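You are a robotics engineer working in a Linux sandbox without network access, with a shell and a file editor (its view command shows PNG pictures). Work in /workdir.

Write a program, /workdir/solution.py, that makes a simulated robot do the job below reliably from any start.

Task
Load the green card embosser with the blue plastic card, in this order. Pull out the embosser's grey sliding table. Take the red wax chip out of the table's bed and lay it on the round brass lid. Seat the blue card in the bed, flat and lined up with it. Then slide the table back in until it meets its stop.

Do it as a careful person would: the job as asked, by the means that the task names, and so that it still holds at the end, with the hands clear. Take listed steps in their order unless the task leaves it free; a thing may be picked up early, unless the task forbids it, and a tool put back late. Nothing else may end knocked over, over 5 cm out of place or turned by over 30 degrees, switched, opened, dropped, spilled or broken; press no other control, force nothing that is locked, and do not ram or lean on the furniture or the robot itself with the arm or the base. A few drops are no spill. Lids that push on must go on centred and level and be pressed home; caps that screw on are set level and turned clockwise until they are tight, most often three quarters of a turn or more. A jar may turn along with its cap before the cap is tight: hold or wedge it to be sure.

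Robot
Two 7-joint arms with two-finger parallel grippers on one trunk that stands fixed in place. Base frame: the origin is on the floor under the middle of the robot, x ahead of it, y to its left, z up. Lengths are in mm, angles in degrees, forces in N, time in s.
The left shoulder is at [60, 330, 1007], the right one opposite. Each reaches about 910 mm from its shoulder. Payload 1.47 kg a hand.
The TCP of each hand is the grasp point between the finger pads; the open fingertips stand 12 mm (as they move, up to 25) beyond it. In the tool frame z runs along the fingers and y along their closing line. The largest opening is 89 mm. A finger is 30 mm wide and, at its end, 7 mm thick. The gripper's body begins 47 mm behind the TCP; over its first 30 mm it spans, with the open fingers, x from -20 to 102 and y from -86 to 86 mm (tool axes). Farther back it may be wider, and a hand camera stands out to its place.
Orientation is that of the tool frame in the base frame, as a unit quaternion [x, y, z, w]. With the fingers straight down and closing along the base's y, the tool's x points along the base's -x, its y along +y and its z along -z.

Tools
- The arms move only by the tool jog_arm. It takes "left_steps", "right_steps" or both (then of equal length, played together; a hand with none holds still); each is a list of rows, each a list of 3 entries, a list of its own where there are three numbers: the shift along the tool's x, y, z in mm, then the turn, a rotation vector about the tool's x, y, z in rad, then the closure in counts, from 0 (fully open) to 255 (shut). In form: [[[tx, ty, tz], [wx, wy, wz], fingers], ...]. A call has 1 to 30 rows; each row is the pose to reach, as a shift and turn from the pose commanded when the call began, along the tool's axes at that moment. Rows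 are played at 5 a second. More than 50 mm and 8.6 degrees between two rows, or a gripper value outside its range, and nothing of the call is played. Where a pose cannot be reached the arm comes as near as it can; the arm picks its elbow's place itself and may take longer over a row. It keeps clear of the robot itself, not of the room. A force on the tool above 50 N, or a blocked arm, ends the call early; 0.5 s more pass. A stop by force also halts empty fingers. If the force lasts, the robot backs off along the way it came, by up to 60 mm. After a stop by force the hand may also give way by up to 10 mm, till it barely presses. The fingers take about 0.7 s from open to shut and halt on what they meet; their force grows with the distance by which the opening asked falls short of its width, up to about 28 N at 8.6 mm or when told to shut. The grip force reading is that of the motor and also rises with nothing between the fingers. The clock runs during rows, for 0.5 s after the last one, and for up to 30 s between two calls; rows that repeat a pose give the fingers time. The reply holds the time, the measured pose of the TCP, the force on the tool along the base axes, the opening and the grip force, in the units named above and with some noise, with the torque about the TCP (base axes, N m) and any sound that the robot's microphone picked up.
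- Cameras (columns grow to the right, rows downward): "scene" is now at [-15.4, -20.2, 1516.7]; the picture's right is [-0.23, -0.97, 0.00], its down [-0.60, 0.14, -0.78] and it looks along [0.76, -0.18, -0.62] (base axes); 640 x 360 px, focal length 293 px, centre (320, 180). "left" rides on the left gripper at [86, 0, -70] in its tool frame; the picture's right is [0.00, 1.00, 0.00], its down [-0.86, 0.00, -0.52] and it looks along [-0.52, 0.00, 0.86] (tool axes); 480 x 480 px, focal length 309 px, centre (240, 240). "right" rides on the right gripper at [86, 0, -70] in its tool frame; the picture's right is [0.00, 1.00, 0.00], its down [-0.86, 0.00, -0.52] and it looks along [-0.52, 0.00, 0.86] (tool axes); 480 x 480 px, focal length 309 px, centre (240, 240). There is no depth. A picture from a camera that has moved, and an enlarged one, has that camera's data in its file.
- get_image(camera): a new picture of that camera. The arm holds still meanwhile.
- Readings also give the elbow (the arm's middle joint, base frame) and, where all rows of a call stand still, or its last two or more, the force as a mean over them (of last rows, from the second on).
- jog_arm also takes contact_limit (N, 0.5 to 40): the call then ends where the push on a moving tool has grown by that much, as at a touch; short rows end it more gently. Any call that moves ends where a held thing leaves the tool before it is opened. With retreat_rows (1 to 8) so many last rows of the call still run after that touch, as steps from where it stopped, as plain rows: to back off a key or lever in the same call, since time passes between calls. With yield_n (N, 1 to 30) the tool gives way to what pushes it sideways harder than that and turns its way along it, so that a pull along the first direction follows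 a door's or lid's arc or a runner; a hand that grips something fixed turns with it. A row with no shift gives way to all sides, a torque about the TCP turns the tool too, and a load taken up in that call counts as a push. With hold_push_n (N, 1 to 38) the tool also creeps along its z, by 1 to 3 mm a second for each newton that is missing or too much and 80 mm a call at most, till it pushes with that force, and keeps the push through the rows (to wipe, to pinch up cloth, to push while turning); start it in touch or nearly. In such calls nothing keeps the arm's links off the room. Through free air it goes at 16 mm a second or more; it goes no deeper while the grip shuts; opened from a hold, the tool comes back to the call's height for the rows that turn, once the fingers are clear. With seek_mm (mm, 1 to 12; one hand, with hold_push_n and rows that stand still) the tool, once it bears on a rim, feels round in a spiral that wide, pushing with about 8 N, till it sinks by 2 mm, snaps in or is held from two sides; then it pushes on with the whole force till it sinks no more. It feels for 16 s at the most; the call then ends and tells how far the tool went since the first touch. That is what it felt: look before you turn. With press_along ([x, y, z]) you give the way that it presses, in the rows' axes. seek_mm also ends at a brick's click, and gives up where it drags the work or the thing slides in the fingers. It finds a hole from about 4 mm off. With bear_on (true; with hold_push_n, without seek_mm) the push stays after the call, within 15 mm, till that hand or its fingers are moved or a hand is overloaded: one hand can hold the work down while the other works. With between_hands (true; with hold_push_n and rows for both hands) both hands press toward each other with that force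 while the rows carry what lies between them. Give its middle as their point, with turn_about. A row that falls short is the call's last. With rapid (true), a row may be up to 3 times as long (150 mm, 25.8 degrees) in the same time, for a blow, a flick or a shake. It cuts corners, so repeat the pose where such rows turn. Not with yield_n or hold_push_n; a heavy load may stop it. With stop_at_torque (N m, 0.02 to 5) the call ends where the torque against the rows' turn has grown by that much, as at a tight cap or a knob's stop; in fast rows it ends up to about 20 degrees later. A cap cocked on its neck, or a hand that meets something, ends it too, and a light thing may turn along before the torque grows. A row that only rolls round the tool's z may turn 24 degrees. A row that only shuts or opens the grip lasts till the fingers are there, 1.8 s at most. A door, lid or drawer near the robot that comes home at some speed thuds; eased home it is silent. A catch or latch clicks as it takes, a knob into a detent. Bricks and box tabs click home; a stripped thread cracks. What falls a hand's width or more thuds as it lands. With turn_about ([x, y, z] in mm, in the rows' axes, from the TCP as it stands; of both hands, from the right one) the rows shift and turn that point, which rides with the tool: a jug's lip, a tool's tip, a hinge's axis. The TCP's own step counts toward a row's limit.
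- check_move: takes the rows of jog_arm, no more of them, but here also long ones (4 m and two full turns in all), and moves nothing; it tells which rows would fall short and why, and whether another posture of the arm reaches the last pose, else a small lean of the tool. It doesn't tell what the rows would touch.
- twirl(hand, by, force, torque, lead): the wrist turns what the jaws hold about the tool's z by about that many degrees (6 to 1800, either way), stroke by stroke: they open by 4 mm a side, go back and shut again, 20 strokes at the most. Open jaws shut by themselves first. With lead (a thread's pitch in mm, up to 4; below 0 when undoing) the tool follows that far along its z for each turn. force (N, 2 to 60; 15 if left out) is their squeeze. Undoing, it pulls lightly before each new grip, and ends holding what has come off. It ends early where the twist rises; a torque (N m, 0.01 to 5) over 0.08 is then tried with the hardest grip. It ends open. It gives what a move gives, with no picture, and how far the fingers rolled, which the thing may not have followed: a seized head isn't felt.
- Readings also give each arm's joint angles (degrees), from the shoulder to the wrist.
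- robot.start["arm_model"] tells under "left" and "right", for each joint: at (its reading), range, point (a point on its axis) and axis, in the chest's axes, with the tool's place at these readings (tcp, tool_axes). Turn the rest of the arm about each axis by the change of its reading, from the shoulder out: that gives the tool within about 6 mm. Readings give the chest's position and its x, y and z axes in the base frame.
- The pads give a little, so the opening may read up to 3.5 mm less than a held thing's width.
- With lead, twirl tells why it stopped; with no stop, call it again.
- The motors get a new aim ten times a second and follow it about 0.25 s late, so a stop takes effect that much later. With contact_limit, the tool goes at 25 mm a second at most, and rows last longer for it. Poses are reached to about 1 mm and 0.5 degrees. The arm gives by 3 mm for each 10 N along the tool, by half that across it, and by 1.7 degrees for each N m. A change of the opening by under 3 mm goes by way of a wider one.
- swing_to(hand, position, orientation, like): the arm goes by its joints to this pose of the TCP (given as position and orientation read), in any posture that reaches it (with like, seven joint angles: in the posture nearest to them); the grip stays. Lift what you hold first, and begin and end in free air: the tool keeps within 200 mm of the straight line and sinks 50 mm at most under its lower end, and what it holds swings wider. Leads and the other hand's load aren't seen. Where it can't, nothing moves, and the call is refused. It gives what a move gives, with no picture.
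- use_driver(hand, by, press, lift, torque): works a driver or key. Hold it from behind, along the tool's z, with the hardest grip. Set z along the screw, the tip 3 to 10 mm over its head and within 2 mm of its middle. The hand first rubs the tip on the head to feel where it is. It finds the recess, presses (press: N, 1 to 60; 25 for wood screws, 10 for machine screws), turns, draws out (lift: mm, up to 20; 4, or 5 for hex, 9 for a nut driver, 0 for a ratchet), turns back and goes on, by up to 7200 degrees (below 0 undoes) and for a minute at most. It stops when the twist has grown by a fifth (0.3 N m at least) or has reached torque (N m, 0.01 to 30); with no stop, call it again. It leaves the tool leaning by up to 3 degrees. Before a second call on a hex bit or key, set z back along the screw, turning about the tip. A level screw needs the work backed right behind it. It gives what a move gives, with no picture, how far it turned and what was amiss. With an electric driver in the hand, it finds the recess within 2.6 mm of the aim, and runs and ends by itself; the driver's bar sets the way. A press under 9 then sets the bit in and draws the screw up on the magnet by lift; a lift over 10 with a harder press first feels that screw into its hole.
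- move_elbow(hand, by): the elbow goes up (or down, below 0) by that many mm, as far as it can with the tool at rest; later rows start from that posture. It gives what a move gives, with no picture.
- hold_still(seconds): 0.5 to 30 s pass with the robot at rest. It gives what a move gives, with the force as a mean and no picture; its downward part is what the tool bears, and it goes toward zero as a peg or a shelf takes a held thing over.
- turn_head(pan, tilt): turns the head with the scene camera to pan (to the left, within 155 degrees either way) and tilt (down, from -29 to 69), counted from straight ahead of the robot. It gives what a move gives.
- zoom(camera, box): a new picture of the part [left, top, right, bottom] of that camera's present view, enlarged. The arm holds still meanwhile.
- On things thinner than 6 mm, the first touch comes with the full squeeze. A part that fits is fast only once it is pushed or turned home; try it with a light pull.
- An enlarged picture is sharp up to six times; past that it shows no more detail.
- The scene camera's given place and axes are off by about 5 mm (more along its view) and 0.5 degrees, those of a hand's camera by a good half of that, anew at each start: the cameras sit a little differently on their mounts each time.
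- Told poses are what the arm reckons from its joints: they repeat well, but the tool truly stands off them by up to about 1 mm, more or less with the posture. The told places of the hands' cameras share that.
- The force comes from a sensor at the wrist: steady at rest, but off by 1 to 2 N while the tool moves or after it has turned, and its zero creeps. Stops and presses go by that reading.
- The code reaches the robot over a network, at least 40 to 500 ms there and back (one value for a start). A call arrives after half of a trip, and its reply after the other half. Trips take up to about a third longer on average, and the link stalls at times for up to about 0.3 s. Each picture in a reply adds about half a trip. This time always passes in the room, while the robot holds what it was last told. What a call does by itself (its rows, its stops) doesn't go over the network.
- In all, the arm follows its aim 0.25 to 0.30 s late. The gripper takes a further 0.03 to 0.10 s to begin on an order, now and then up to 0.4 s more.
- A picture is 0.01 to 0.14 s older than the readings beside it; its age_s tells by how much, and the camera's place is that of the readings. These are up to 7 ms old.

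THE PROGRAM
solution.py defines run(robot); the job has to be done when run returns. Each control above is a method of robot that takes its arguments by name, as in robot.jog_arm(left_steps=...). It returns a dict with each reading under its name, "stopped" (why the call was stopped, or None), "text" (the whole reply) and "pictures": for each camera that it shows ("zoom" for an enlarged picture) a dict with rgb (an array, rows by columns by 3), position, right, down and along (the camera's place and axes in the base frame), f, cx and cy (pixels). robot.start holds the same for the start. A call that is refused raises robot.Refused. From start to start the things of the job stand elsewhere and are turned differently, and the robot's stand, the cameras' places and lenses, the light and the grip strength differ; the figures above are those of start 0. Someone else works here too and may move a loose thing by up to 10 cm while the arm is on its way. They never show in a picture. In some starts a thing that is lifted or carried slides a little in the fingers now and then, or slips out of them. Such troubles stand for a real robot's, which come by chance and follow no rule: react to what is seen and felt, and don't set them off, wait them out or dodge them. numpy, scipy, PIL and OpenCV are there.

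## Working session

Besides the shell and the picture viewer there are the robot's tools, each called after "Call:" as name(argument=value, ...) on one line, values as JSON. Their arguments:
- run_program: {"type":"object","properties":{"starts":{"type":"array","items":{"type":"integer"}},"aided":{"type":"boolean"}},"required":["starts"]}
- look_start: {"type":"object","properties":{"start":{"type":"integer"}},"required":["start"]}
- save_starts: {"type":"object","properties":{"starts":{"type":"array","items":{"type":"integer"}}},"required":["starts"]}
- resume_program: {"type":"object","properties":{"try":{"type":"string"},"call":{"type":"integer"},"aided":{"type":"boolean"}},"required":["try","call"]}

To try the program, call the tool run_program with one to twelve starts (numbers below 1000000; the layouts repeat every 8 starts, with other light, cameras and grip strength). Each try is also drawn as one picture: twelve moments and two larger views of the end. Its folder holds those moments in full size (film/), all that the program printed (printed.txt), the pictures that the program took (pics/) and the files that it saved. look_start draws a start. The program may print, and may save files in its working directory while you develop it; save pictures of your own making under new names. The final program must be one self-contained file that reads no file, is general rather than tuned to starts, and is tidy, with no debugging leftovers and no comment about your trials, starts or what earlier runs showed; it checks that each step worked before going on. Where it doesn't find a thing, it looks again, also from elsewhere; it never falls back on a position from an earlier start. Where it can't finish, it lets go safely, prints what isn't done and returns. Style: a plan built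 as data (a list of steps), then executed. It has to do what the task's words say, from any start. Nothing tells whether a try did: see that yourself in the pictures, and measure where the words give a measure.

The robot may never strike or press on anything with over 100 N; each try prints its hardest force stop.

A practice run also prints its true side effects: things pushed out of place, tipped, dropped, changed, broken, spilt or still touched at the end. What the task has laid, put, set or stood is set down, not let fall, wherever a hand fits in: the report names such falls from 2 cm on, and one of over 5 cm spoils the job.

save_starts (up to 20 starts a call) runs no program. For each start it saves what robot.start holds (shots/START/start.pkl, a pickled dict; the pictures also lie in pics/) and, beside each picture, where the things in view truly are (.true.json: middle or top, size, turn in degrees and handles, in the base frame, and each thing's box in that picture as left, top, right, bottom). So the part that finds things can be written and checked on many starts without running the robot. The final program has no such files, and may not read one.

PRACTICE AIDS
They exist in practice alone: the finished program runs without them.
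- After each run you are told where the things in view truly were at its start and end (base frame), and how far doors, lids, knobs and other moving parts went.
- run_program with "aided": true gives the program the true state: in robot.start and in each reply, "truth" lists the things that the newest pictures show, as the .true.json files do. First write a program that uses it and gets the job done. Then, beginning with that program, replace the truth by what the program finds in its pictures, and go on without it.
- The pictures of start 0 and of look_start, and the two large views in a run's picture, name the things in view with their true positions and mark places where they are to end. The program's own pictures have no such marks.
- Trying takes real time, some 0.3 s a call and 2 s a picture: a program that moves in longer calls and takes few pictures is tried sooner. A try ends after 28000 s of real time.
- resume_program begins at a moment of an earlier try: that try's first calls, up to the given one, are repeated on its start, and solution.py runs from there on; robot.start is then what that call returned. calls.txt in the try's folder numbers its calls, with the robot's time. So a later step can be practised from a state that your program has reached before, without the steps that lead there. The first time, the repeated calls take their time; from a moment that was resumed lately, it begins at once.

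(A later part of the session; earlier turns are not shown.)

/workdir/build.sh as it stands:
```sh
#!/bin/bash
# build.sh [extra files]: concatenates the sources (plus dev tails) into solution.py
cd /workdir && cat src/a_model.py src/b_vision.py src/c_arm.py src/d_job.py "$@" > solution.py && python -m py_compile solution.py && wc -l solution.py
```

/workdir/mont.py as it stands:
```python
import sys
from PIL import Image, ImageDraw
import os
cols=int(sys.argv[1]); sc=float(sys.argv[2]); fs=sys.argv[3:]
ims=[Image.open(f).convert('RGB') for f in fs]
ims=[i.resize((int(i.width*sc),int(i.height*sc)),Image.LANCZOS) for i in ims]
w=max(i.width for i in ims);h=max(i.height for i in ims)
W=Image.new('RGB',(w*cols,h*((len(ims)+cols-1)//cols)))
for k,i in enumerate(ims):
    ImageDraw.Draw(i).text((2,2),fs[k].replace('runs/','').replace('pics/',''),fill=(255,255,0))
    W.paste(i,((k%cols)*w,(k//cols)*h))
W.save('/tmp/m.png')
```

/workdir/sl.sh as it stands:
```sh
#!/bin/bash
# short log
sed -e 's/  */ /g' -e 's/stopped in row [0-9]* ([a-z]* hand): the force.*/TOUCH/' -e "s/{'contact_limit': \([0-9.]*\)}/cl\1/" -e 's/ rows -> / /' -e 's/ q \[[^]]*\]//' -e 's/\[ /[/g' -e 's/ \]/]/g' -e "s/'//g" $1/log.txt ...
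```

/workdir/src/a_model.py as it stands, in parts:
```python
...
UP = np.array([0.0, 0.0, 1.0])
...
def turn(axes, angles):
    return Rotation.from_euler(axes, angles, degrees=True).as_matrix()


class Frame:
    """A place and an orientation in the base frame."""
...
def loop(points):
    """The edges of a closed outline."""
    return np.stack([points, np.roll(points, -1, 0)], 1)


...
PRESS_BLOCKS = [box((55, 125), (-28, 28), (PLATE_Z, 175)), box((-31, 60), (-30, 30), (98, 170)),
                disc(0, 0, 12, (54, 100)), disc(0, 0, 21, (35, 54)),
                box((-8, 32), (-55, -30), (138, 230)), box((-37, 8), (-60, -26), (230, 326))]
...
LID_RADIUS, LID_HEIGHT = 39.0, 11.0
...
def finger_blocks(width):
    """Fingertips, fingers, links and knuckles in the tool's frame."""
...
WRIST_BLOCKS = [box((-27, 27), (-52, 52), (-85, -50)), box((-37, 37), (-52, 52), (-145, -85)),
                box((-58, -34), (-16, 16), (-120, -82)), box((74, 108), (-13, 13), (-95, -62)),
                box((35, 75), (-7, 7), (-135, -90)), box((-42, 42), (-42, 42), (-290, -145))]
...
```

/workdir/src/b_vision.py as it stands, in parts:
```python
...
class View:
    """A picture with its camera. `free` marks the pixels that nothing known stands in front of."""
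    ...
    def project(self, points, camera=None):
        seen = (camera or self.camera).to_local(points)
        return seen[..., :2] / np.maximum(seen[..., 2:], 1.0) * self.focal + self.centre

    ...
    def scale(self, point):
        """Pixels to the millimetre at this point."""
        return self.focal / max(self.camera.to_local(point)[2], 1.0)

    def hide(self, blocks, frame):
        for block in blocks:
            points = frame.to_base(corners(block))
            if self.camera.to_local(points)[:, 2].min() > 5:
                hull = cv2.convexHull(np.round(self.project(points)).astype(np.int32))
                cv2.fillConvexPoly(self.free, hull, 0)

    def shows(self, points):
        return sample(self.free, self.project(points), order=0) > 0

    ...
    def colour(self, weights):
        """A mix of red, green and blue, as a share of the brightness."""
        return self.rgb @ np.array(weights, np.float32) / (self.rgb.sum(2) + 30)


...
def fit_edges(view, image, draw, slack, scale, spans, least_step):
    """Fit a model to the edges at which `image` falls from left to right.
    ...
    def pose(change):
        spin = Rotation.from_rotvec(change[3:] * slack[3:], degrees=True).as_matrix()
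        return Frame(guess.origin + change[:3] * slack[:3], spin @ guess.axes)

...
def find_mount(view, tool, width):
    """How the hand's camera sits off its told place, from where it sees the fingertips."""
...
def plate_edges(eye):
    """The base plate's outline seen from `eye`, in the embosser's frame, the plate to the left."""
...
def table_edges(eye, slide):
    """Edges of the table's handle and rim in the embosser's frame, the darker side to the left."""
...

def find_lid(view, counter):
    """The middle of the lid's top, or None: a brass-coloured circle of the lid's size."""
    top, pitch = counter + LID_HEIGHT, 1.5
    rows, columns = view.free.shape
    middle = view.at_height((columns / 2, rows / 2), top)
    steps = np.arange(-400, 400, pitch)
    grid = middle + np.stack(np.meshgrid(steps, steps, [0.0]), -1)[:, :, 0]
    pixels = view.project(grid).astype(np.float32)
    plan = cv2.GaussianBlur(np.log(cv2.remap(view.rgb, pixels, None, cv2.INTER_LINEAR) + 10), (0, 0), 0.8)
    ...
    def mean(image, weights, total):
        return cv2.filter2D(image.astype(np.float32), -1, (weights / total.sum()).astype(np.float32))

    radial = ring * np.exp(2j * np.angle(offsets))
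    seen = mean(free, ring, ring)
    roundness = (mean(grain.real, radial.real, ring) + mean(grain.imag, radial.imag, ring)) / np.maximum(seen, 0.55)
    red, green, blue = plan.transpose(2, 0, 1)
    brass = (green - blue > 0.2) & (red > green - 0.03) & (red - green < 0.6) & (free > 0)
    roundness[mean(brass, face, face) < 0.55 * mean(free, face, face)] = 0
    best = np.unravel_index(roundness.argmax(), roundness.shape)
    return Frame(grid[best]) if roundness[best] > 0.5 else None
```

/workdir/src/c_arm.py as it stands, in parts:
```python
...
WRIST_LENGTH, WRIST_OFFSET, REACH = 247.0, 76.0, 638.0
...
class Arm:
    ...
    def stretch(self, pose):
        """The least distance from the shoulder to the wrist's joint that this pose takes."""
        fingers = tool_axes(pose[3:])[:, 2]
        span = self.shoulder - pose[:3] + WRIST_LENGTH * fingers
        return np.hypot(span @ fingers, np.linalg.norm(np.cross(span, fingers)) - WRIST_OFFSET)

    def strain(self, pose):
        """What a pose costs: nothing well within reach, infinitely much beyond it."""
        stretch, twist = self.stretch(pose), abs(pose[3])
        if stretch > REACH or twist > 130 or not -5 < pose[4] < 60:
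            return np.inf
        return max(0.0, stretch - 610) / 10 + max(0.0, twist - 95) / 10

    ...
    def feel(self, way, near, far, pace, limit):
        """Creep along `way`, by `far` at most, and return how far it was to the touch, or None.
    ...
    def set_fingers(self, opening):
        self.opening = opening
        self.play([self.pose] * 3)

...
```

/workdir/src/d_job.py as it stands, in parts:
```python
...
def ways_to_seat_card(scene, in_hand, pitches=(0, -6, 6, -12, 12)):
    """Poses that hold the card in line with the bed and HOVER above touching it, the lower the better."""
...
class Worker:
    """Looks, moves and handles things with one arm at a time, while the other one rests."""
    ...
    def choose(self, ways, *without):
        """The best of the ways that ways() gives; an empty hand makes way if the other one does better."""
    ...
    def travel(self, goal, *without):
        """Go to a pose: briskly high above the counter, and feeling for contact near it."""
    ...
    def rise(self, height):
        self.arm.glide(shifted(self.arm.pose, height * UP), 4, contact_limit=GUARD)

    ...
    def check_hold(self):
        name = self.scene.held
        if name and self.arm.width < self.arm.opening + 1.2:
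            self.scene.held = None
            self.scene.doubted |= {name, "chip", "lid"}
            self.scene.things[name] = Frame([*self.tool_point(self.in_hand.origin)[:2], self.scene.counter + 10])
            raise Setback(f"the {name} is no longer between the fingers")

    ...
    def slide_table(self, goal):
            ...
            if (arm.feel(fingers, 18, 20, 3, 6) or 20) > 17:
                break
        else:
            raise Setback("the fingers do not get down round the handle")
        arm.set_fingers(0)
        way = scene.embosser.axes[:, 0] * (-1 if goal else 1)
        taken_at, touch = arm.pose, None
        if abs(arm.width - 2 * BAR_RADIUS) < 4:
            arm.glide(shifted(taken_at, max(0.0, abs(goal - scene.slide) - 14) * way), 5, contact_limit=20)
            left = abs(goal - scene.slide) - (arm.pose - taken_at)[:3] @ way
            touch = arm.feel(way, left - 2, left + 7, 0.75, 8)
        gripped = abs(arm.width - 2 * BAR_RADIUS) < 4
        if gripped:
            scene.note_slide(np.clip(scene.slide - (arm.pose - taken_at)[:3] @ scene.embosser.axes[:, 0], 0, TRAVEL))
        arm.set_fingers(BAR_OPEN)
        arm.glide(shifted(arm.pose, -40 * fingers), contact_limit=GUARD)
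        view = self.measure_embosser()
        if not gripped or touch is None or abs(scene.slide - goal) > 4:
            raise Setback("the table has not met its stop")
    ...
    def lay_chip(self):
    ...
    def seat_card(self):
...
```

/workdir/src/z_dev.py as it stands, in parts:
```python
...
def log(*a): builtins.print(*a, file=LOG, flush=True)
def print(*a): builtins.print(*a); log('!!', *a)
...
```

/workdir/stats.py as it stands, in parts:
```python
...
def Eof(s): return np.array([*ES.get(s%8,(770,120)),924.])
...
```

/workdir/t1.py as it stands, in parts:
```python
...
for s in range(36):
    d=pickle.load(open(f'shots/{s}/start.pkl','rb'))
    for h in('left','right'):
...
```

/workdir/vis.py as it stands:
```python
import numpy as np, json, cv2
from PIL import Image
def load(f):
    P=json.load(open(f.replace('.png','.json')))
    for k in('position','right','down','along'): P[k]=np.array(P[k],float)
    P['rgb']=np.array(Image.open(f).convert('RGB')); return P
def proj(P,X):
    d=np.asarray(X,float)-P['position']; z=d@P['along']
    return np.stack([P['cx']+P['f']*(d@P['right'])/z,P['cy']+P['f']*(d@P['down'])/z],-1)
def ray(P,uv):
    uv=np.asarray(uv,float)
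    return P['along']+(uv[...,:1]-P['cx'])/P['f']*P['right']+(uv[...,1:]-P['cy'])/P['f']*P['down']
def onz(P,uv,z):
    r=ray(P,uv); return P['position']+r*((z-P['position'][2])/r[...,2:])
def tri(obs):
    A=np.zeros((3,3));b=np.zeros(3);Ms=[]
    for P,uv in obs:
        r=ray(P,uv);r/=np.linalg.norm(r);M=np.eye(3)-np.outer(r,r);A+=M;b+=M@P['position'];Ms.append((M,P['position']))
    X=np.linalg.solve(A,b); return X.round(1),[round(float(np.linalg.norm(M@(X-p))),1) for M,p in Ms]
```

View /workdir/runs/012_start2/film.png

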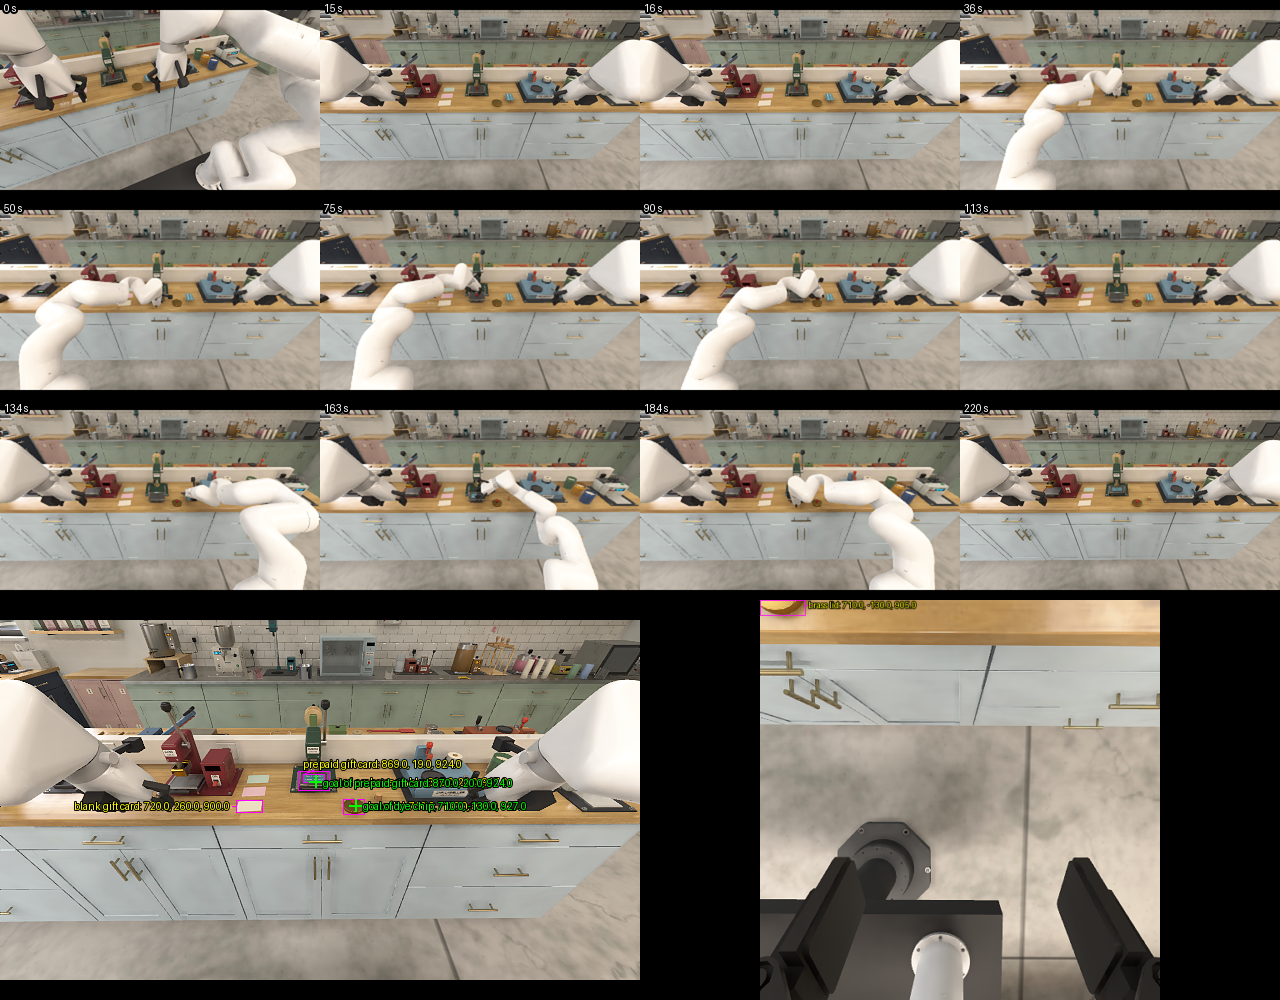

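```bash
cd /workdir && grep -h -B1 thud runs/012*/log.txt | sed -e 's/  */ /g' -e 's/ q \[[^]]*\]//' | cut -c1-200; ls runs/012_start2/pics | grep png | tr '\n' ' '; cat > rp.py <<'EOF'
# replay helper: views of a dev run
import glob,re,pickle,time,sys,os
from vis import load
from stats import Eof
exec(''.join(open(f'src/{n}.py').read() for n in('a_model','b_vision','c_arm','d_job')))
np.set_printoptions(precision=1,suppress=True,linewidth=200)
NAMES={'chip':'dye chip','lid':'brass lid','card':'prepaid gift card'}
def views(r):
    E=Eof(int(re.search(r'start(\d+)',r).group(1))); last=None; M={}
    for n,name,rep in pickle.load(open(r+'/replies.pkl','rb')):
        if 'left_position' in rep: last=rep
        fs=glob.glob(f'{r}/pics/{n:03d}_*.png')
        if name not in('get_image','zoom'): continue
        yield n,name,rep,last,E
def shots(r):
    fs=[f for f in sorted(glob.glob(r+'/pics/*.png')) if not f.split('/')[-1].startswith('000')]; M={}
    vs=list(views(r)); assert len(fs)==len(vs),(len(fs),len(vs))
    for f,(n,name,rep,last,E) in zip(fs,vs):
        h=f.split('_')[-1][:-4]; P=load(f); T={k:t for t in rep.get('truth',[]) or [] for k,v in NAMES.items() if t['name']==v}
        if h in('left','right'):
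            tool=Frame(last[h+'_position'],Rotation.from_quat(last[h+'_orientation']).as_matrix()); w=last[h+'_gripper_width']
            if M.get(h) is None and w>87: M[h]=find_mount(View(P),tool,w)
            v=View(P,M[h]) if M.get(h) is not None else View(P); v.hide(finger_blocks(w)+WRIST_BLOCKS[:1],tool)
        else: v=View(P)
        v.hide(PRESS_BLOCKS,Frame(E)); yield n,f,h,v,T,E
EOF
cat > t6.py <<'EOF'
from rp import *
ims=[]
for r in ['runs/012_start2','runs/012_start8']:
  for n,f,h,v,T,E in list(shots(r))[5:11]:
    L=E+[-160,-150,-13]; x=find_lid(v,900)
    if x is None: continue
    st=np.arange(-60,60,.4); g=L+np.stack(np.meshgrid(st,st,[0.]),-1)[:,:,0]; p=v.project(g).astype(np.float32)
    im=cv2.remap(v.rgb,p,None,cv2.INTER_LINEAR); im[cv2.remap(v.free,p,None,cv2.INTER_NEAREST)==0,2]+=60
    c=(x.origin-L)[:2]/.4+150; cv2.circle(im,tuple(c.astype(int)),97,(0,255,0),1); ims.append(im.clip(0,255))
ims+=[ims[0]*0]*(-len(ims)%5)
cv2.imwrite('/tmp/m.png',np.vstack([np.hstack(ims[i:i+5]) for i in range(0,len(ims),5)])[...,::-1])
EOF
python t6.py
```

```text
79 r 17 rows -> [767.9 20.4 942.5 -90. 0.2 31.9] w 12.0 F [-0.3, 0.1, 2.6] t 191.9 {'contact_limit': 20} 
80 r 30 rows -> [782.8 20.3 942.7 -90.1 0.1 32.1] w 12.0 F [0.3, 0.3, 3.1] t 197.5 {'contact_limit': 8} stopped in row 24 (right hand): the force on the tool changed thud
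--
75 l 17 rows -> [719.8 170.3 942.1 -90.1 0.1 32.4] w 12.0 F [-1.2, 0.2, 0.2] t 179.7 {'contact_limit': 20} 
76 l 29 rows -> [732.5 170.5 942. -90.1 0.1 32.2] w 12.0 F [-0.6, 0.6, -0.3] t 185.2 {'contact_limit': 8} stopped in row 24 (left hand): the force on the tool changed b thud
000_left.png 000_right.png 000_scene.png 006_scene.png 007_scene.png 008_zoom.png 009_scene.png 010_zoom.png 014_left.png 033_left.png 037_left.png 041_left.png 049_left.png 059_left.png 067_right.png 071_right.png 077_right.png 081_right.png 093_right.png 110_right.png [ WARN:0@3.098] global loadsave.cpp:1063 imwrite_ Unsupported depth image for selected encoder is fallbacked to CV_8U.
```

View /tmp/m.png

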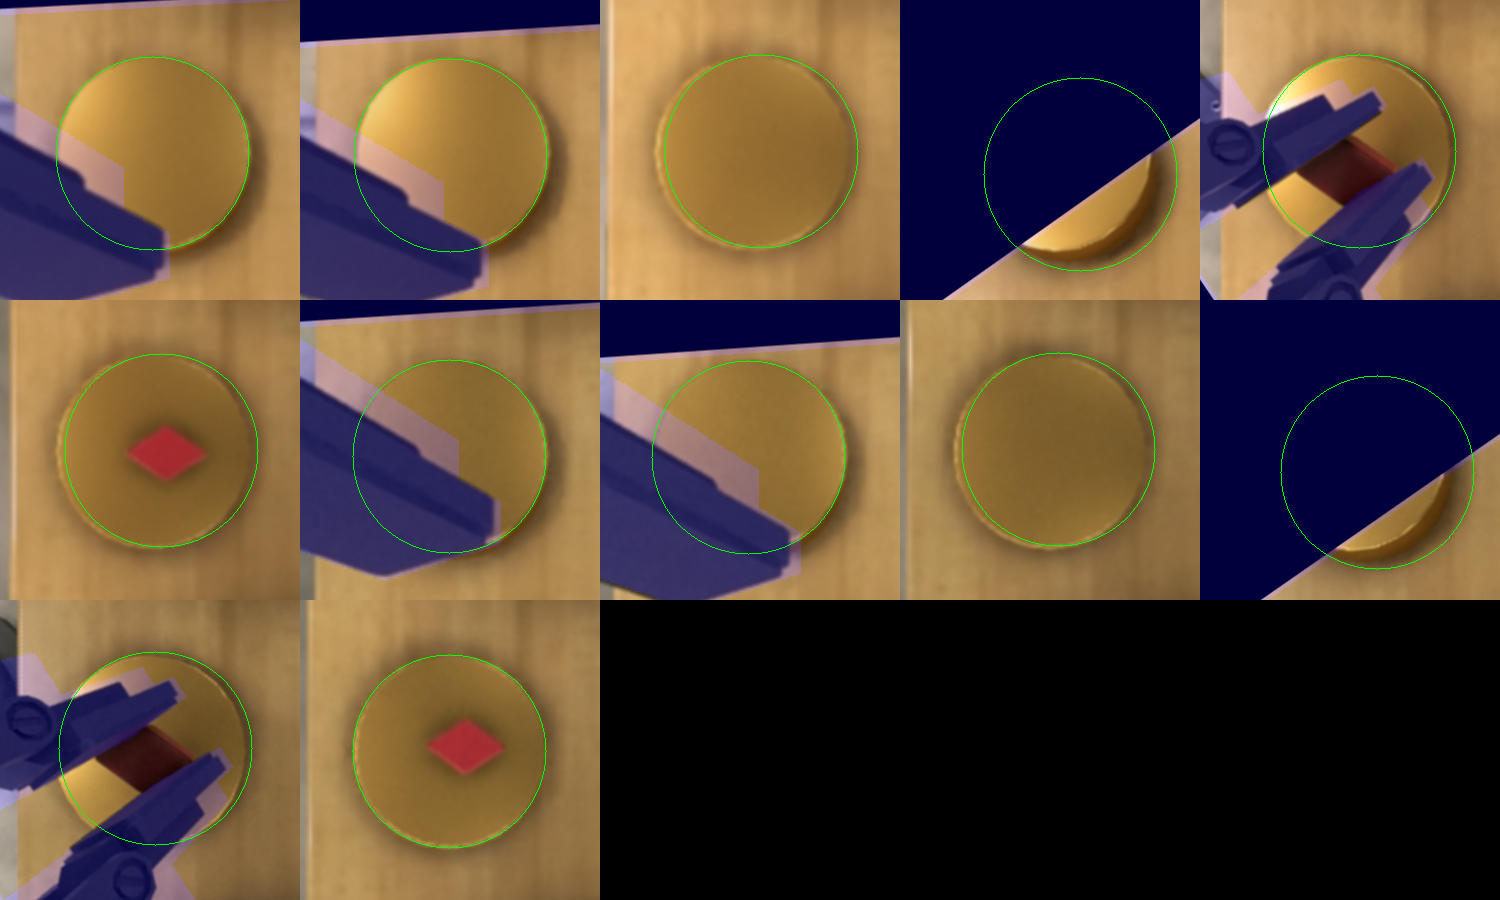

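```bash
cd /workdir && python - <<'EOF'
s=open('src/b_vision.py').read()
s=s.replace('''def find_lid(view, counter):''','''def refine_lid(view, guess):
    """The middle of the lid's top, from the edge at which its brass gives way to paler wood."""
    outward = turn("z", np.arange(0, 360, 15)[:, None])[:, :, 0]
    rim = guess + LID_RADIUS * outward
    rim[((view.camera.origin - rim) * outward).sum(1) > 0] -= LID_HEIGHT * UP
    change, match, _ = fit_edges(view, view.colour((0.5, 0.5, -1)), lambda trial: view.project(loop(rim) + [*trial, 0]),
                                 np.full(2, 8.0), view.scale(guess), (9, 4, 2), 0.008)
    return guess + [*change, 0], match


def find_lid(view, counter):''')
s=s.replace('''    roundness[mean(brass, face, face) < 0.55 * mean(free, face, face)] = 0
''','''    roundness[(seen < 0.45) | (mean(brass, face, face) < 0.55 * mean(free, face, face))] = 0
''')
s=s.replace('''    return Frame(grid[best]) if roundness[best] > 0.5 else None
''','''    lid, match = refine_lid(view, grid[best])
    DBG[:] = roundness[best], match, *(lid - grid[best])[:2]
    return Frame(lid)
DBG = []
''')
open('src/b_vision.py','w').write(s)
EOF
cat > t7.py <<'EOF'
from rp import *
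for r in sys.argv[1:]:
  print(r)
  for n,f,h,v,T,E in shots(r):
    L=E+[-160,-150,-13]; x=find_lid(v,900)
    print('  ',n,h,(x.origin-L)[:2],np.round(DBG,2).tolist(), 'vis',v.shows(L+39*turn('z',np.arange(0,360,10)[:,None])[:,:,0]).mean().round(2))
EOF
python t7.py runs/012_start2 runs/012_start8
```

```text
runs/012_start2
   4 scene [20.   1.1] [0.75, 1.0, 7.77, -0.44] vis 1.0
   5 scene [20.   1.1] [0.75, 1.0, 7.75, -0.39] vis 1.0
   6 zoom [22.3  1.1] [0.9, 0.93, 0.38, 0.7] vis 0.58
   7 scene [19.9  1.1] [0.75, 1.0, 7.7, -0.45] vis 1.0
   8 zoom [21.4  1. ] [0.88, 0.98, -2.15, -0.51] vis 1.0
   11 left [0.4 0.6] [0.8, 0.82, -0.66, -0.76] vis 0.67
   25 left [0.1 0.5] [0.81, 0.84, 0.1, -1.54] vis 0.64
   28 left [2.1 0.3] [0.71, 0.79, -2.64, -0.15] vis 1.0
   31 left [180.3  17.2] [0.42, 0.17, -2.75, -4.43] vis 0.28
   37 left [1.6 0.6] [0.77, 0.76, -2.31, -0.02] vis 0.64
   45 left [2.5 0.1] [0.72, 0.7, -2.31, -0.02] vis 1.0
   51 right [-1.8  0.9] [0.75, 0.9, -0.41, -1.4] vis 0.56
   54 right [ 112.  -160.7] [0.36, 0.14, 3.0, 2.07] vis 0.14
   59 right [  46.1 -160.5] [0.49, 0.17, 2.18, 2.97] vis 0.11
   62 right [ -1.7 132.7] [0.4, 0.47, -8.74, -3.15] vis 0.0
   72 right [-1.7  1.1] [0.77, 0.82, -0.93, -2.3] vis 0.53
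   86 right [-1.7  1. ] [0.77, 0.85, -0.98, -2.27] vis 0.56
runs/012_start8
   4 scene [ 2.6 -7.7] [0.73, 0.98, 6.21, 0.16] vis 1.0
   5 scene [ 2.8 -7.5] [0.73, 0.97, 6.46, 0.36] vis 1.0
   6 zoom [ 3.4 -7.7] [0.93, 0.97, 0.43, 0.47] vis 0.58
   7 scene [ 2.8 -7.5] [0.72, 0.98, -1.11, 0.32] vis 1.0
   8 zoom [ 4.1 -7.6] [0.88, 0.98, 2.3, -0.68] vis 1.0
   12 left [-0.1  1.9] [0.76, 0.76, 0.03, -0.53] vis 0.53
   26 left [0.1 2.3] [0.74, 0.79, 0.76, -0.87] vis 0.56
   30 left [ 0.5 -0.5] [0.72, 0.7, -2.92, -0.48] vis 1.0
   34 left [162.6  16.3] [0.39, 0.16, -5.76, -3.17] vis 0.22
   40 left [-0.3  0.1] [0.76, 0.8, -2.4, 0.78] vis 0.69
   48 left [ 1.  -0.4] [0.71, 0.8, 1.16, -0.88] vis 1.0
   51 left [  70.3 -162.6] [0.35, 0.2, -0.75, 2.42] vis 0.14
   56 left [  47.4 -161. ] [0.42, 0.17, 0.71, 1.51] vis 0.17
   59 left [-0.9 -0.1] [0.84, 0.92, -0.48, -0.69] vis 0.75
   68 left [0.2 1.7] [0.77, 0.72, 0.79, -0.42] vis 0.58
   82 left [0.2 1.8] [0.8, 0.73, 0.82, -1.06] vis 0.61
```

```bash
cd /workdir && python - <<'EOF'
s=open('src/b_vision.py').read()
s=s.replace('''    DBG[:] = roundness[best], match, *(lid - grid[best])[:2]
    return Frame(lid)
DBG = []
''','''    return Frame(lid) if roundness[best] + match > 1.15 else None
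''')
open('src/b_vision.py','w').write(s)
s=open('src/c_arm.py').read()
s=s.replace('''        stretch, twist = self.stretch(pose), abs(pose[3])
        if stretch > REACH or twist > 130 or not -5 < pose[4] < 60:
            return np.inf
        return max(0.0, stretch - 610) / 10 + max(0.0, twist - 95) / 10''','''        stretch, twist = self.stretch(pose), abs(pose[3] + 20 * self.side)
        if stretch > REACH or twist > 130 or not -5 < pose[4] < 60:
            return np.inf
        return max(0.0, stretch - 610) / 10 + max(0.0, twist - 80) / 10''')
open('src/c_arm.py','w').write(s)
s=open('src/d_job.py').read()
s=s.replace("abs(goal - scene.slide) - 14) * way), 5","abs(goal - scene.slide) - 5) * way), 4")
s=s.replace("arm.feel(way, left - 2, left + 7, 0.75, 8)","arm.feel(way, left - 2, left + 6, 0.3, 8)")
open('src/d_job.py','w').write(s)
EOF
cat > mktest.py <<'EOF'
import sys,pickle
# mktest.py start:kind:arg ...
T={}
for a in sys.argv[1:]:
    s,k,*v=a.split(':'); d=pickle.load(open(f'shots/{s}/start.pkl','rb'))
    T[tuple(d['left_position'])]=(k,[float(x) for x in v])
open('src/z_test.py','w').write('TESTS = '+repr(T)+'''
def test(kind):
    for p, (k, v) in TESTS.items():
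        if k == kind and np.abs(np.array(p) - DEV['start']['left_position']).max() < 1.5 and not DEV.get(kind):
            DEV[kind] = True; log('** TEST', kind, v); return v
def spill(w, goal, v):
    arm = w.arm; p = arm.pose + (goal - arm.pose) * v[0]
    if len(v) > 1: p[0] += v[1]
    if len(v) > 2: p[3] += v[2]
    w.travel(p); o = arm.opening; arm.set_fingers(arm.width + 10); w.rise(4); arm.set_fingers(o); w.check_hold()
def seat(w):
    v = test('card')
    if v: spill(w, w.choose(lambda: ways_to_seat_card(w.scene, w.in_hand)).poses[0], v)
    Worker.seat_card(w)
def lay(w):
    v = test('chip')
    if v: spill(w, np.r_[w.scene.things['lid'].origin[:2], w.arm.pose[2:]], v)
    fool(w, 'lid'); Worker.lay_chip(w)
def fool(w, name):
    v = test('fool' + name)
    if v:
        t = w.scene.things[name]; w.scene.things[name] = Frame(t.origin + [v[0], v[1], 0], turn('z', v[2]) @ t.axes)
def take_chip(w): fool(w, 'chip'); Worker.take_chip(w)
def take_card(w): fool(w, 'card'); Worker.take_card(w)
PLAN = [s._replace(action={'seat_card': seat, 'lay_chip': lay, 'take_chip': take_chip, 'take_card': take_card}.get(s.action.__name__, s.action)) for s in PLAN]
''')
EOF
python mktest.py 9:card:0.15 10:card:0.4:-10 12:card:0.65 16:card:0.87:-15 && ./build.sh src/z_dev.py src/z_test.py
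```

```text
1441 solution.py
```

Call:
run_program(starts=[9,10,12,16], aided=true)

```text
start 9: the program ran to its end; ended at 397 s after 168 calls; force stops 0; side effects: none; picture: runs/013_start9/film.png
truly, at the start (base frame, mm): card embosser table middle [765.0, 120.0, 917.0], slid to 0.0 (shut 0.0, open 95.0); dye chip middle [770.0, 120.0, 930.0], turned 0.0 degrees; brass lid middle [610.0, -30.0, 905.0], turned 0.0 degrees; prepaid gift card middle [660.0, -130.0, 924.0], turned 0.0 degrees; card embosser bed top [770.0, 120.0, 924.0], turned -90.0 degrees; card embosser lever middle [769.0, 78.0, 1154.0], turned to -0.0 degrees (shut 0.0, open 60.0); blank gift card middle [620.0, 360.0, 900.0], turned -86.0 degrees; card embosser ram middle [770.0, 120.0, 1003.0], slid to 0.0 (shut 0.0, open 35.0)
truly, at the end (base frame, mm): card embosser table middle [765.0, 120.0, 917.0], slid to -0.0 (shut 0.0, open 95.0); dye chip middle [611.0, -30.0, 917.0], turned 0.0 degrees; brass lid middle [610.0, -30.0, 905.0], turned 0.0 degrees; prepaid gift card middle [771.0, 121.0, 924.0], turned 89.0 degrees; card embosser bed top [770.0, 120.0, 924.0], turned -90.0 degrees; blank gift card middle [620.0, 360.0, 900.0], turned -86.0 degrees; jar labeller crank middle [686.0, -478.0, 978.0], turned to 0.0 degrees (shut 0.0, open 360.0); jar labeller chuck middle [720.0, -350.0, 957.0], turned to 0.0 degrees (shut 0.0, open 360.0); blank gift card middle [710.0, 360.0, 900.0], turned -86.0 degrees; foil press power switch middle [716.0, 508.0, 936.0], turned to -22.0 degrees (shut -22.0, open 22.0); foil press lever middle [749.0, 598.0, 1154.0], turned to -0.0 degrees (shut 0.0, open 60.0); jar labeller wheel middle [795.0, -350.0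, 1000.0], turned to -0.0 degrees (shut 0.0, open 360.0); cork stopper middle [660.0, -131.0, 912.0], turned -1.0 degrees
truly, parts that move: card embosser table slides from 0 (shut) to 95 (open) mm: 0 at the start, 0 to 95 on the way, -0 at the end; card embosser lever turns from 0 (shut) to 60 (open) degrees: -0 at the start, -0 to -0 on the way, -0 at the end; card embosser ram slides from 0 (shut) to 35 (open) mm: 0 at the start, 0 to 0 on the way, 0 at the end; foil press power switch turns from -22 (shut) to 22 (open) degrees: -22 at the start, -22 to -22 on the way, -22 at the end; foil press lever turns from 0 (shut) to 60 (open) degrees: -0 at the start, -0 to -0 on the way, -0 at the end; jar labeller crank turns from 0 (shut) to 360 (open) degrees: 0 at the start, 0 to 0 on the way, 0 at the end; jar labeller chuck turns from 0 (shut) to 360 (open) degrees: 0 at the start, 0 to 0 on the way, 0 at the end; jar labeller wheel turns from 0 (shut) to 360 (open) degrees: -0 at the start, -0 to -0 on the way, -0 at the end
seat the card in the bed: the card is no longer between the fingers
Done: the chip lies on the lid, the card is seated and the table is at its stop.

start 10: the program ran to its end; ended at 480 s after 188 calls; force stops 0; side effects: none; picture: runs/013_start10/film.png
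truly, at the start (base frame, mm): card embosser table middle [865.0, 20.0, 917.0], slid to 0.0 (shut 0.0, open 95.0); dye chip middle [870.0, 20.0, 930.0], turned 0.0 degrees; brass lid middle [710.0, -130.0, 905.0], turned 0.0 degrees; prepaid gift card middle [760.0, -230.0, 924.0], turned 0.0 degrees; card embosser bed top [870.0, 20.0, 924.0], turned -90.0 degrees
truly, at the end (base frame, mm): card embosser table middle [770.0, 20.0, 917.0], slid to 95.0 (shut 0.0, open 95.0); dye chip middle [708.0, -130.0, 917.0], turned 1.0 degrees; brass lid middle [708.0, -129.0, 905.0], turned -1.0 degrees; prepaid gift card middle [763.0, -136.0, 908.0], turned 58.0 degrees; card embosser bed top [775.0, 20.0, 924.0], turned -90.0 degrees; blank gift card middle [720.0, 260.0, 900.0], turned -86.0 degrees
truly, parts that move: card embosser table slides from 0 (shut) to 95 (open) mm: 0 at the start, 0 to 95 on the way, 95 at the end; card embosser ram slides from 0 (shut) to 35 (open) mm: 0 at the start, 0 to 0 on the way, 0 at the end; card embosser lever turns from 0 (shut) to 60 (open) degrees: -0 at the start, -0 to -0 on the way, -0 at the end; card cupboard drawer slides from 0 (shut) to 234 (open) mm: 0 at the start, 0 to 0 on the way, 0 at the end; foil press power switch turns from -22 (shut) to 22 (open) degrees: -22 at the start, -22 to -22 on the way, -22 at the end; jar labeller chuck turns from 0 (shut) to 360 (open) degrees: 0 at the start, 0 to 0 on the way, 0 at the end; jar labeller wheel turns from 0 (shut) to 360 (open) degrees: -0 at the start, -0 to -0 on the way, -0 at the end; jar labeller fork slides from 0 (shut) to 8 (open) mm: -0 at the start, -0 to -0 on the way, -0 at the end
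seat the card in the bed: the card is no longer between the fingers
Not done: take the card; seat the card in the bed; slide the table in to its stop

start 12: the program ran to its end; ended at 839 s after 350 calls; force stops 0; side effects: none; picture: runs/013_start12/film.png
truly, at the start (base frame, mm): card embosser table middle [765.0, 120.0, 917.0], slid to 0.0 (shut 0.0, open 95.0); dye chip middle [770.0, 120.0, 930.0], turned 0.0 degrees; brass lid middle [610.0, -30.0, 905.0], turned 0.0 degrees; prepaid gift card middle [660.0, -130.0, 924.0], turned 0.0 degrees; card embosser bed top [770.0, 120.0, 924.0], turned -90.0 degrees; card embosser lever middle [769.0, 78.0, 1154.0], turned to -0.0 degrees (shut 0.0, open 60.0); blank gift card middle [620.0, 360.0, 900.0], turned -86.0 degrees
truly, at the end (base frame, mm): card embosser table middle [678.0, 120.0, 917.0], slid to 87.3 (shut 0.0, open 95.0); dye chip middle [610.0, -30.0, 917.0], turned -1.0 degrees; brass lid middle [610.0, -30.0, 905.0], turned 0.0 degrees; prepaid gift card middle [674.0, 120.0, 924.0], turned -90.0 degrees; card embosser bed top [683.0, 120.0, 924.0], turned -90.0 degrees; blank gift card middle [620.0, 360.0, 900.0], turned -86.0 degrees; jar labeller crank middle [686.0, -478.0, 978.0], turned to 0.0 degrees (shut 0.0, open 360.0); jar labeller chuck middle [720.0, -350.0, 957.0], turned to 0.0 degrees (shut 0.0, open 360.0); blank gift card middle [710.0, 360.0, 900.0], turned -86.0 degrees; foil press power switch middle [716.0, 508.0, 936.0], turned to -22.0 degrees (shut -22.0, open 22.0); foil press lever middle [749.0, 598.0, 1154.0], turned to -0.0 degrees (shut 0.0, open 60.0); jar labeller wheel middle [795.0, -350.0, 1000.0], turned to -0.0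 degrees (shut 0.0, open 360.0); cork stopper middle [660.0, -130.0, 912.0], turned 0.0 degrees
truly, parts that move: card embosser table slides from 0 (shut) to 95 (open) mm: 0 at the start, 0 to 95 on the way, 87.3 at the end; card embosser lever turns from 0 (shut) to 60 (open) degrees: -0 at the start, -0 to -0 on the way, -0 at the end; foil press power switch turns from -22 (shut) to 22 (open) degrees: -22 at the start, -22 to -22 on the way, -22 at the end; foil press lever turns from 0 (shut) to 60 (open) degrees: -0 at the start, -0 to -0 on the way, -0 at the end; jar labeller crank turns from 0 (shut) to 360 (open) degrees: 0 at the start, 0 to 0 on the way, 0 at the end; jar labeller chuck turns from 0 (shut) to 360 (open) degrees: 0 at the start, 0 to 0 on the way, 0 at the end; jar labeller wheel turns from 0 (shut) to 360 (open) degrees: -0 at the start, -0 to -0 on the way, -0 at the end; jar labeller fork slides from 0 (shut) to 8 (open) mm: -0 at the start, -0 to -0 on the way, -0 at the end
seat the card in the bed: the card is no longer between the fingers
seat the card in the bed: the card is no longer between the fingers
take the card: the card does not stay where it was seen
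take the card: the fingers did not shut on the card
take the card: the fingers did not shut on the card
slide the table in to its stop: the table has not met its stop
slide the table in to its stop: the table has not met its stop
slide the table in to its stop: the table has not met its stop
Not done: slide the table in to its stop

start 16: the program ran to its end; ended at 235 s after 119 calls; force stops 0; side effects: none; picture: runs/013_start16/film.png
truly, at the start (base frame, mm): card embosser table middle [815.0, 170.0, 917.0], slid to 0.0 (shut 0.0, open 95.0); dye chip middle [820.0, 170.0, 930.0], turned 0.0 degrees; brass lid middle [660.0, 20.0, 905.0], turned 0.0 degrees; prepaid gift card middle [710.0, -80.0, 924.0], turned 0.0 degrees; card embosser bed top [820.0, 170.0, 924.0], turned -90.0 degrees
truly, at the end (base frame, mm): card embosser table middle [813.0, 170.0, 917.0], slid to 1.6 (shut 0.0, open 95.0); dye chip middle [819.0, 170.0, 930.0], turned 0.0 degrees; brass lid middle [660.0, 20.0, 905.0], turned 0.0 degrees; prepaid gift card middle [710.0, -80.0, 924.0], turned 0.0 degrees; card embosser bed top [818.0, 170.0, 924.0], turned -90.0 degrees; blank gift card middle [670.0, 410.0, 900.0], turned -86.0 degrees; jar labeller crank middle [736.0, -428.0, 978.0], turned to 0.0 degrees (shut 0.0, open 360.0); jar labeller chuck middle [770.0, -300.0, 957.0], turned to 0.0 degrees (shut 0.0, open 360.0); blank gift card middle [760.0, 410.0, 900.0], turned -86.0 degrees
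truly, parts that move: card embosser table slides from 0 (shut) to 95 (open) mm: 0 at the start, 0 to 10.5 on the way, 1.6 at the end; jar labeller crank turns from 0 (shut) to 360 (open) degrees: 0 at the start, 0 to 0 on the way, 0 at the end; jar labeller chuck turns from 0 (shut) to 360 (open) degrees: 0 at the start, 0 to 0 on the way, 0 at the end; card embosser ram slides from 0 (shut) to 35 (open) mm: 0 at the start, 0 to 0 on the way, 0 at the end; card embosser lever turns from 0 (shut) to 60 (open) degrees: -0 at the start, -0 to -0 on the way, -0 at the end; card cupboard drawer slides from 0 (shut) to 234 (open) mm: 0 at the start, 0 to 0 on the way, 0 at the end; foil press power switch turns from -22 (shut) to 22 (open) degrees: -22 at the start, -22 to -22 on the way, -22 at the end
pull the table out: the fingers do not get down round the handle
pull the table out: the fingers do not get down round the handle
pull the table out: the fingers do not get down round the handle
pull the table out: the fingers do not get down round the handle
pull the table out: the fingers do not get down round the handle
pull the table out: the fingers do not get down round the handle
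Not done: pull the table out; find the lid, the chip and the card; take the chip; lay the chip on the lid; take the card; seat the card in the bed; slide the table in to its stop
```

```bash
cd /workdir && ./sl.sh runs/013_start16 130 | grep -v "best_way\|route" | sed -n 10,30p; echo ......; ./sl.sh runs/013_start12 130 | grep -v "best_way\|route" | tail -52 | head -24; grep -c thud runs/013*/log.txt
```

```text
== pull the table out
9 l 10 [662.1 165.4 1046.1 0. 36. 0.1] w 88.9 F [1.3, -0.3, 0.0] t 22.7 
10 l 1 [663.5 163.1 1046.2 -0.6 36. 0.1] w 88.9 F [-0.6, 0.4, -0.2] t 24.7 cl12.0 
11 l 3 [663.4 163. 1045. -0.6 36. 0.1] w 88.9 F [-0.2, 0.0, -0.3] t 26.3 
 find_mount [1.5 -0.8 -0.4 -0. 0. 0.1] cpu 0.2
 fit_embosser [820.8 162. 904.9 -0.3 -2.8] cpu 0.1
 fit_embosser [823.8 162. 905.4 0. 0.2] cpu 0.1
13 l 11 [685. 162.3 1008.1 -47.4 17.2 16.6] w 88.9 F [-0.4, 0.1, 0.0] t 30.6 
14 l 11 [705.1 161.9 974.4 -90.1 -0.2 32.] w 88.9 F [0.1, 0.3, 0.2] t 33.9 cl12.0 
15 l 3 [705.1 161.8 974.8 -90.1 -0.1 31.9] w 25.5 F [0.0, 0.2, 0.2] t 36.1 
16 l 2 [726.8 164.4 940.5 -89.8 -0.2 32.1] w 26.0 F [0.6, 2.2, 1.6] t 38.8 cl12.0 
17 l 7 [728. 165.1 938.7 -89.6 -0.2 32.4] w 25.5 F [-0.2, 2.9, 1.1] t 40.4 cl6 TOUCH
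18 l 6 [729.3 165. 937.9 -89.3 -0.2 32.6] w 25.5 F [0.5, 1.2, 0.1] t 41.9 cl6 TOUCH
19 l 6 [734.1 165.7 931. -89.7 -0.2 32.3] w 25.5 F [0.8, 1.3, 1.4] t 44.0 cl6 TOUCH
20 l 3 [734.1 165.7 931. -89.7 -0.3 32.2] w 25.5 F [0.7, 1.7, 0.8] t 45.6 cl6 TOUCH
21 l 1 [725.8 165.6 935.2 -89.7 -0.7 31.3] w 25.5 F [1.2, 5.9, -3.1] t 47.1 cl12.0 
22 l 7 [729.8 165.7 934.6 -89.5 -0.6 31.9] w 25.5 F [0.1, 1.5, -0.3] t 49.0 cl6 TOUCH
23 l 6 [733. 165.5 931. -89.4 -0.4 31.4] w 25.5 F [0.0, 0.3, 0.8] t 50.9 cl6 TOUCH
24 l 5 [732.9 165.5 931. -89.5 -0.5 31.4] w 25.5 F [-0.1, 0.3, 0.7] t 52.5 cl6 TOUCH
25 l 1 [726. 164.2 940.4 -90.2 -0.6 31.8] w 25.5 F [0.2, 0.5, 0.0] t 54.2 cl12.0 
26 l 7 [729.2 165.7 934.6 -90. -0.6 31.8] w 25.5 F [-0.2, 2.3, -1.4] t 56.0 cl6 TOUCH
......
312 l 23 [678.6 120.3 947.7 -90.1 -0.5 32.4] w 11.5 F [-2.1, 1.4, 9.0] t 741.0 cl20 thud
313 l 30 [679.4 120.5 947.6 -90.1 -0.4 32.4] w 11.5 F [1.0, -0.6, 1.2] t 744.2 cl8 TOUCH
314 l 30 [679.5 120.5 947.7 -90. -0.4 32.3] w 11.5 F [-0.3, -0.1, 0.0] t 746.9 cl8 TOUCH
315 l 3 [680.8 121.3 946.9 -90. -0.4 32.3] w 26.0 F [-0.3, -0.4, 0.1] t 748.6 
316 l 2 [659.4 121. 980.4 -90. -0.4 32.3] w 26.0 F [0.8, 0.6, 0.0] t 751.1 cl12.0 
317 l 13 [636.8 121.5 1026.2 -36.7 21.2 13.] w 26.0 F [-0.1, -0.1, -0.2] t 754.6 cl12.0 
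318 l 9 [621.2 120.5 1058.6 -0.5 36.4 0.] w 26.0 F [-0.2, -0.1, 0.1] t 757.3 
319 l 3 [621.2 120.5 1058.2 -0.6 36.4 0.1] w 88.8 F [-0.3, 0.2, 0.1] t 759.2 
 fit_embosser [770.6 120.7 925.3 -0. 0.3] cpu 0.1
 fit_embosser [770.6 120.7 925.3 -0. 0.3] cpu 0.1
 sight chip [610.1 -27.8 918.3 -6.1 0.2] TRUE ([610.0, -30.0, 917.0], -1.0, 0)
 sight card [761.5 120. 926.4 90. 0.5] TRUE ([761.0, 119.0, 924.0], -90.0, 0)
== pull the table out
321 l 10 [635.2 120.9 1029.1 -41.1 19.5 14.4] w 88.8 F [0.0, 0.1, 0.0] t 763.4 
322 l 12 [651.3 120.1 995. -90. 0.1 31.9] w 88.8 F [0.1, -0.4, 0.2] t 766.7 cl12.0 
323 l 3 [651.4 120.3 993.9 -90. 0.1 31.8] w 25.5 F [0.2, 0.0, -0.3] t 768.6 
324 l 2 [672.4 120.8 960.8 -90. 0.2 32.3] w 25.5 F [-0.2, 0.1, 0.4] t 771.1 cl12.0 
325 l 7 [683.5 121.3 943.9 -90. 0.2 32.3] w 25.5 F [0.2, -0.4, -0.1] t 773.4 cl6 
326 l 3 [682.5 121. 943. -90.1 -0. 32.2] w 12.0 F [-2.9, -0.5, 0.4] t 775.1 
327 l 23 [593.9 121.1 942.8 -90. 0.2 32.3] w 12.0 F [0.2, -0.1, -0.3] t 781.4 cl20 
328 l 30 [587.5 121.1 943.1 -90.1 0.1 32.3] w 12.0 F [1.8, 0.1, 0.1] t 788.5 cl8 TOUCH
329 l 3 [587.5 121.4 943.6 -90. 0.2 32.2] w 25.5 F [0.0, 0.6, -0.6] t 791.3 
330 l 2 [565.5 121. 977.5 -90.1 0.1 32.3] w 25.5 F [0.1, 0.0, 0.2] t 793.8 cl12.0 
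331 l 14 [601.8 120.2 1030.2 -32.8 22.6 11.9] w 25.5 F [-0.1, 0.0, -0.5] t 797.5 cl12.0 
runs/013_start10/log.txt:0
runs/013_start12/log.txt:1
runs/013_start16/log.txt:5
runs/013_start9/log.txt:0
```

```bash
cd /workdir && for s in 9 10 12 16; do grep fit_emb runs/013_start$s/log.txt | sed -e 's/fit_embosser//' -e 's/cpu.*//' -e 's/  */ /g' | tr -d '\n' | cut -c1-1000; echo; done; cat > t8.py <<'EOF'
from rp import *
ims=[]
for r,ns in [('runs/013_start16',[12]),('runs/013_start12',[int(a) for a in sys.argv[1:]])]:
  for n,f,h,v,T,E in shots(r):
    if n not in ns: continue
    k=2; im=cv2.resize(load(f)['rgb'],None,fx=k,fy=k,interpolation=cv2.INTER_CUBIC); eye=v.camera.origin-E
    im[cv2.resize(v.free,None,fx=k,fy=k)==0,2]|=64
    for e in v.project(E+np.vstack([plate_edges(eye),table_edges(eye,0 if n<20 else 95)])):
        a,b=np.round((e+.5)*k-.5).astype(int); cv2.line(im,tuple(a),tuple(b),(255,0,0),1)
    ims.append(im[:760,140:820])
cv2.imwrite('/tmp/m.png',np.hstack(ims)[...,::-1])
EOF
grep -B1 fit_emb runs/013_start12/log.txt | grep get_image | cut -d' ' -f1,4 | tr '\n' ' '
```

```text
 [773.6 122.5 926.1 -0.1 11.8]  [770.4 120.7 924. -0.2 0.2]  [770.4 120.7 924. -0.2 0.2]  [770.1 120.6 924.1 -0.2 95.1]  [770.1 120.6 924.1 -0.2 95.1]  [770.3 120.9 924. -0.2 95.1]  [770.2 120.9 924. -0.1 95. ]  [770.1 120.7 924. -0.1 0.4]  [770.1 120.7 924. -0.1 0.4] 

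 [867.8 24.3 918.5 -0.1 1. ]  [870.4 20.2 924. 0.1 0.4]  [870.3 20.1 924. 0.1 0.4]  [869.7 20. 924.1 0.1 94.9]  [869.8 20. 924.1 0.1 94.9]  [869.5 19.8 923.9 0. 95.1]  [869.4 19.8 923.9 0. 95.1] 

 [758.1 123.6 935.8 -0.1 12.1]  [765.5 120.6 925.2 -0.1 -4.3]  [770.3 120.5 925.3 -0.1 0.5]  [770.4 120.8 925. -0.1 95. ]  [770.5 120.8 924.9 -0.1 95. ]  [769.1 121.5 923.1 0.1 94.9]  [769.1 121.5 923.1 0.1 94.9]  [770.4 120.8 925. -0. 95.1]  [770.4 120.8 925. -0. 95.1]  [770.6 120.9 924.9 -0.1 72.7]  [770.6 120.9 924.9 -0.1 72.7]  [770.5 120.7 925. -0. 95. ]  [770.5 120.7 925. -0. 95. ]  [770.7 120.8 925. -0.1 71.3]  [770.7 120.8 924.9 -0.1 71.3]  [770.5 120.6 925. -0.1 95.2]  [770.5 120.7 924.9 -0.1 95.2]  [770.8 120.7 924.9 -0. 76.5]  [770.8 120.7 924.9 -0. 76.5]  [770.5 120.5 925. -0.1 95.1]  [770.5 120.6 924.9 -0.1 95.1]  [770.6 120.7 925.3 -0. 0.3]  [770.6 120.7 925.3 -0. 0.3]  [770.6 121. 924.9 -0.1 95.4]  [770.6 121. 924.9 -0.1 95.4] 

 [811.8 163.3 913.1 -0.3 10.1]  [820.8 162. 904.9 -0.3 -2.8]  [823.8 162. 905.4 0. 0.2] 

27 'left'} 127 'left'} 194 'left'} 209 'left'} 234 'left'} 249 'left'} 276 'left'} 291 'left'} 320 'left'} 334 'left'} 
```

```bash
cd /workdir && ./sl.sh runs/013_start12 130 | grep -v "best_way\|route" | awk '/^195 /,/^210 /'; python mont.py 3 1 $(ls runs/013_start12/pics/*left.png | tail -8 | head -2) $(ls runs/013_start16/pics/*left.png | tail -1)
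```

```text
195 l 1 [621.1 121.1 1057.5 0.2 36. -0.2] w 88.8 F [0.0, -0.1, 0.0] t 457.4 cl12.0 
== pull the table out
196 l 10 [601.6 120.7 1028.8 -41. 19.5 14.2] w 88.8 F [0.4, 0.4, -0.7] t 460.3 
197 l 12 [579.9 121.8 993.7 -90.2 0. 31.9] w 88.8 F [0.3, -0.1, 0.4] t 463.6 cl12.0 
198 l 3 [579.9 121.2 993.9 -90.2 0. 31.9] w 25.5 F [0.2, -0.2, 0.3] t 465.7 
199 l 2 [600.2 122.3 960. -90.2 0. 31.9] w 25.5 F [0.0, -0.2, -0.1] t 468.1 cl12.0 
200 l 7 [610.7 121.6 942.8 -90.2 0. 31.9] w 25.5 F [-0.2, 0.0, 0.1] t 470.5 cl6 
201 l 3 [610.5 121.8 942.7 -90.1 -0. 32.] w 12.0 F [0.1, 0.2, 0.4] t 472.1 
202 l 5 [593.7 121.8 942.3 -90.1 0.1 32.1] w 12.0 F [0.7, -0.4, 0.0] t 474.0 cl20 
203 l 30 [588.2 122. 942.3 -90.1 0.1 32.1] w 12.0 F [-0.1, 0.0, 0.2] t 480.0 cl8 TOUCH
204 l 3 [588.2 122. 942.3 -90.1 0.1 32.1] w 26.5 F [-0.2, 0.3, 0.1] t 481.6 
205 l 2 [566.1 121.8 976.7 -90.1 0.1 32.1] w 26.5 F [-0.1, 0.2, 0.2] t 484.1 cl12.0 
206 l 14 [601.3 121.1 1028.3 -32.6 23. 11.8] w 26.5 F [0.3, -0.3, 0.4] t 487.8 cl12.0 
207 l 8 [622.2 121.4 1058.7 0. 35.9 0.1] w 26.5 F [-0.2, -0.5, 0.2] t 490.3 
208 l 3 [622.2 121.1 1058.6 -0. 35.9 0.3] w 88.8 F [0.3, -0.4, 0.0] t 492.2 
 fit_embosser [770.5 120.7 925. -0. 95.] cpu 0.1
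 fit_embosser [770.5 120.7 925. -0. 95.] cpu 0.0
 sight chip [609.9 -27.5 918.4 -5.7 0.2] TRUE ([610.0, -30.0, 917.0], -1.0, 0)
== take the card
 free_spot_for_card [20.8 2.6 -0.] cpu 0.0
210 l 1 [631. 120.9 1030. -0. 35.6 0.4] w 0.0 F [0.3, 0.0, 0.6] t 495.3 
```

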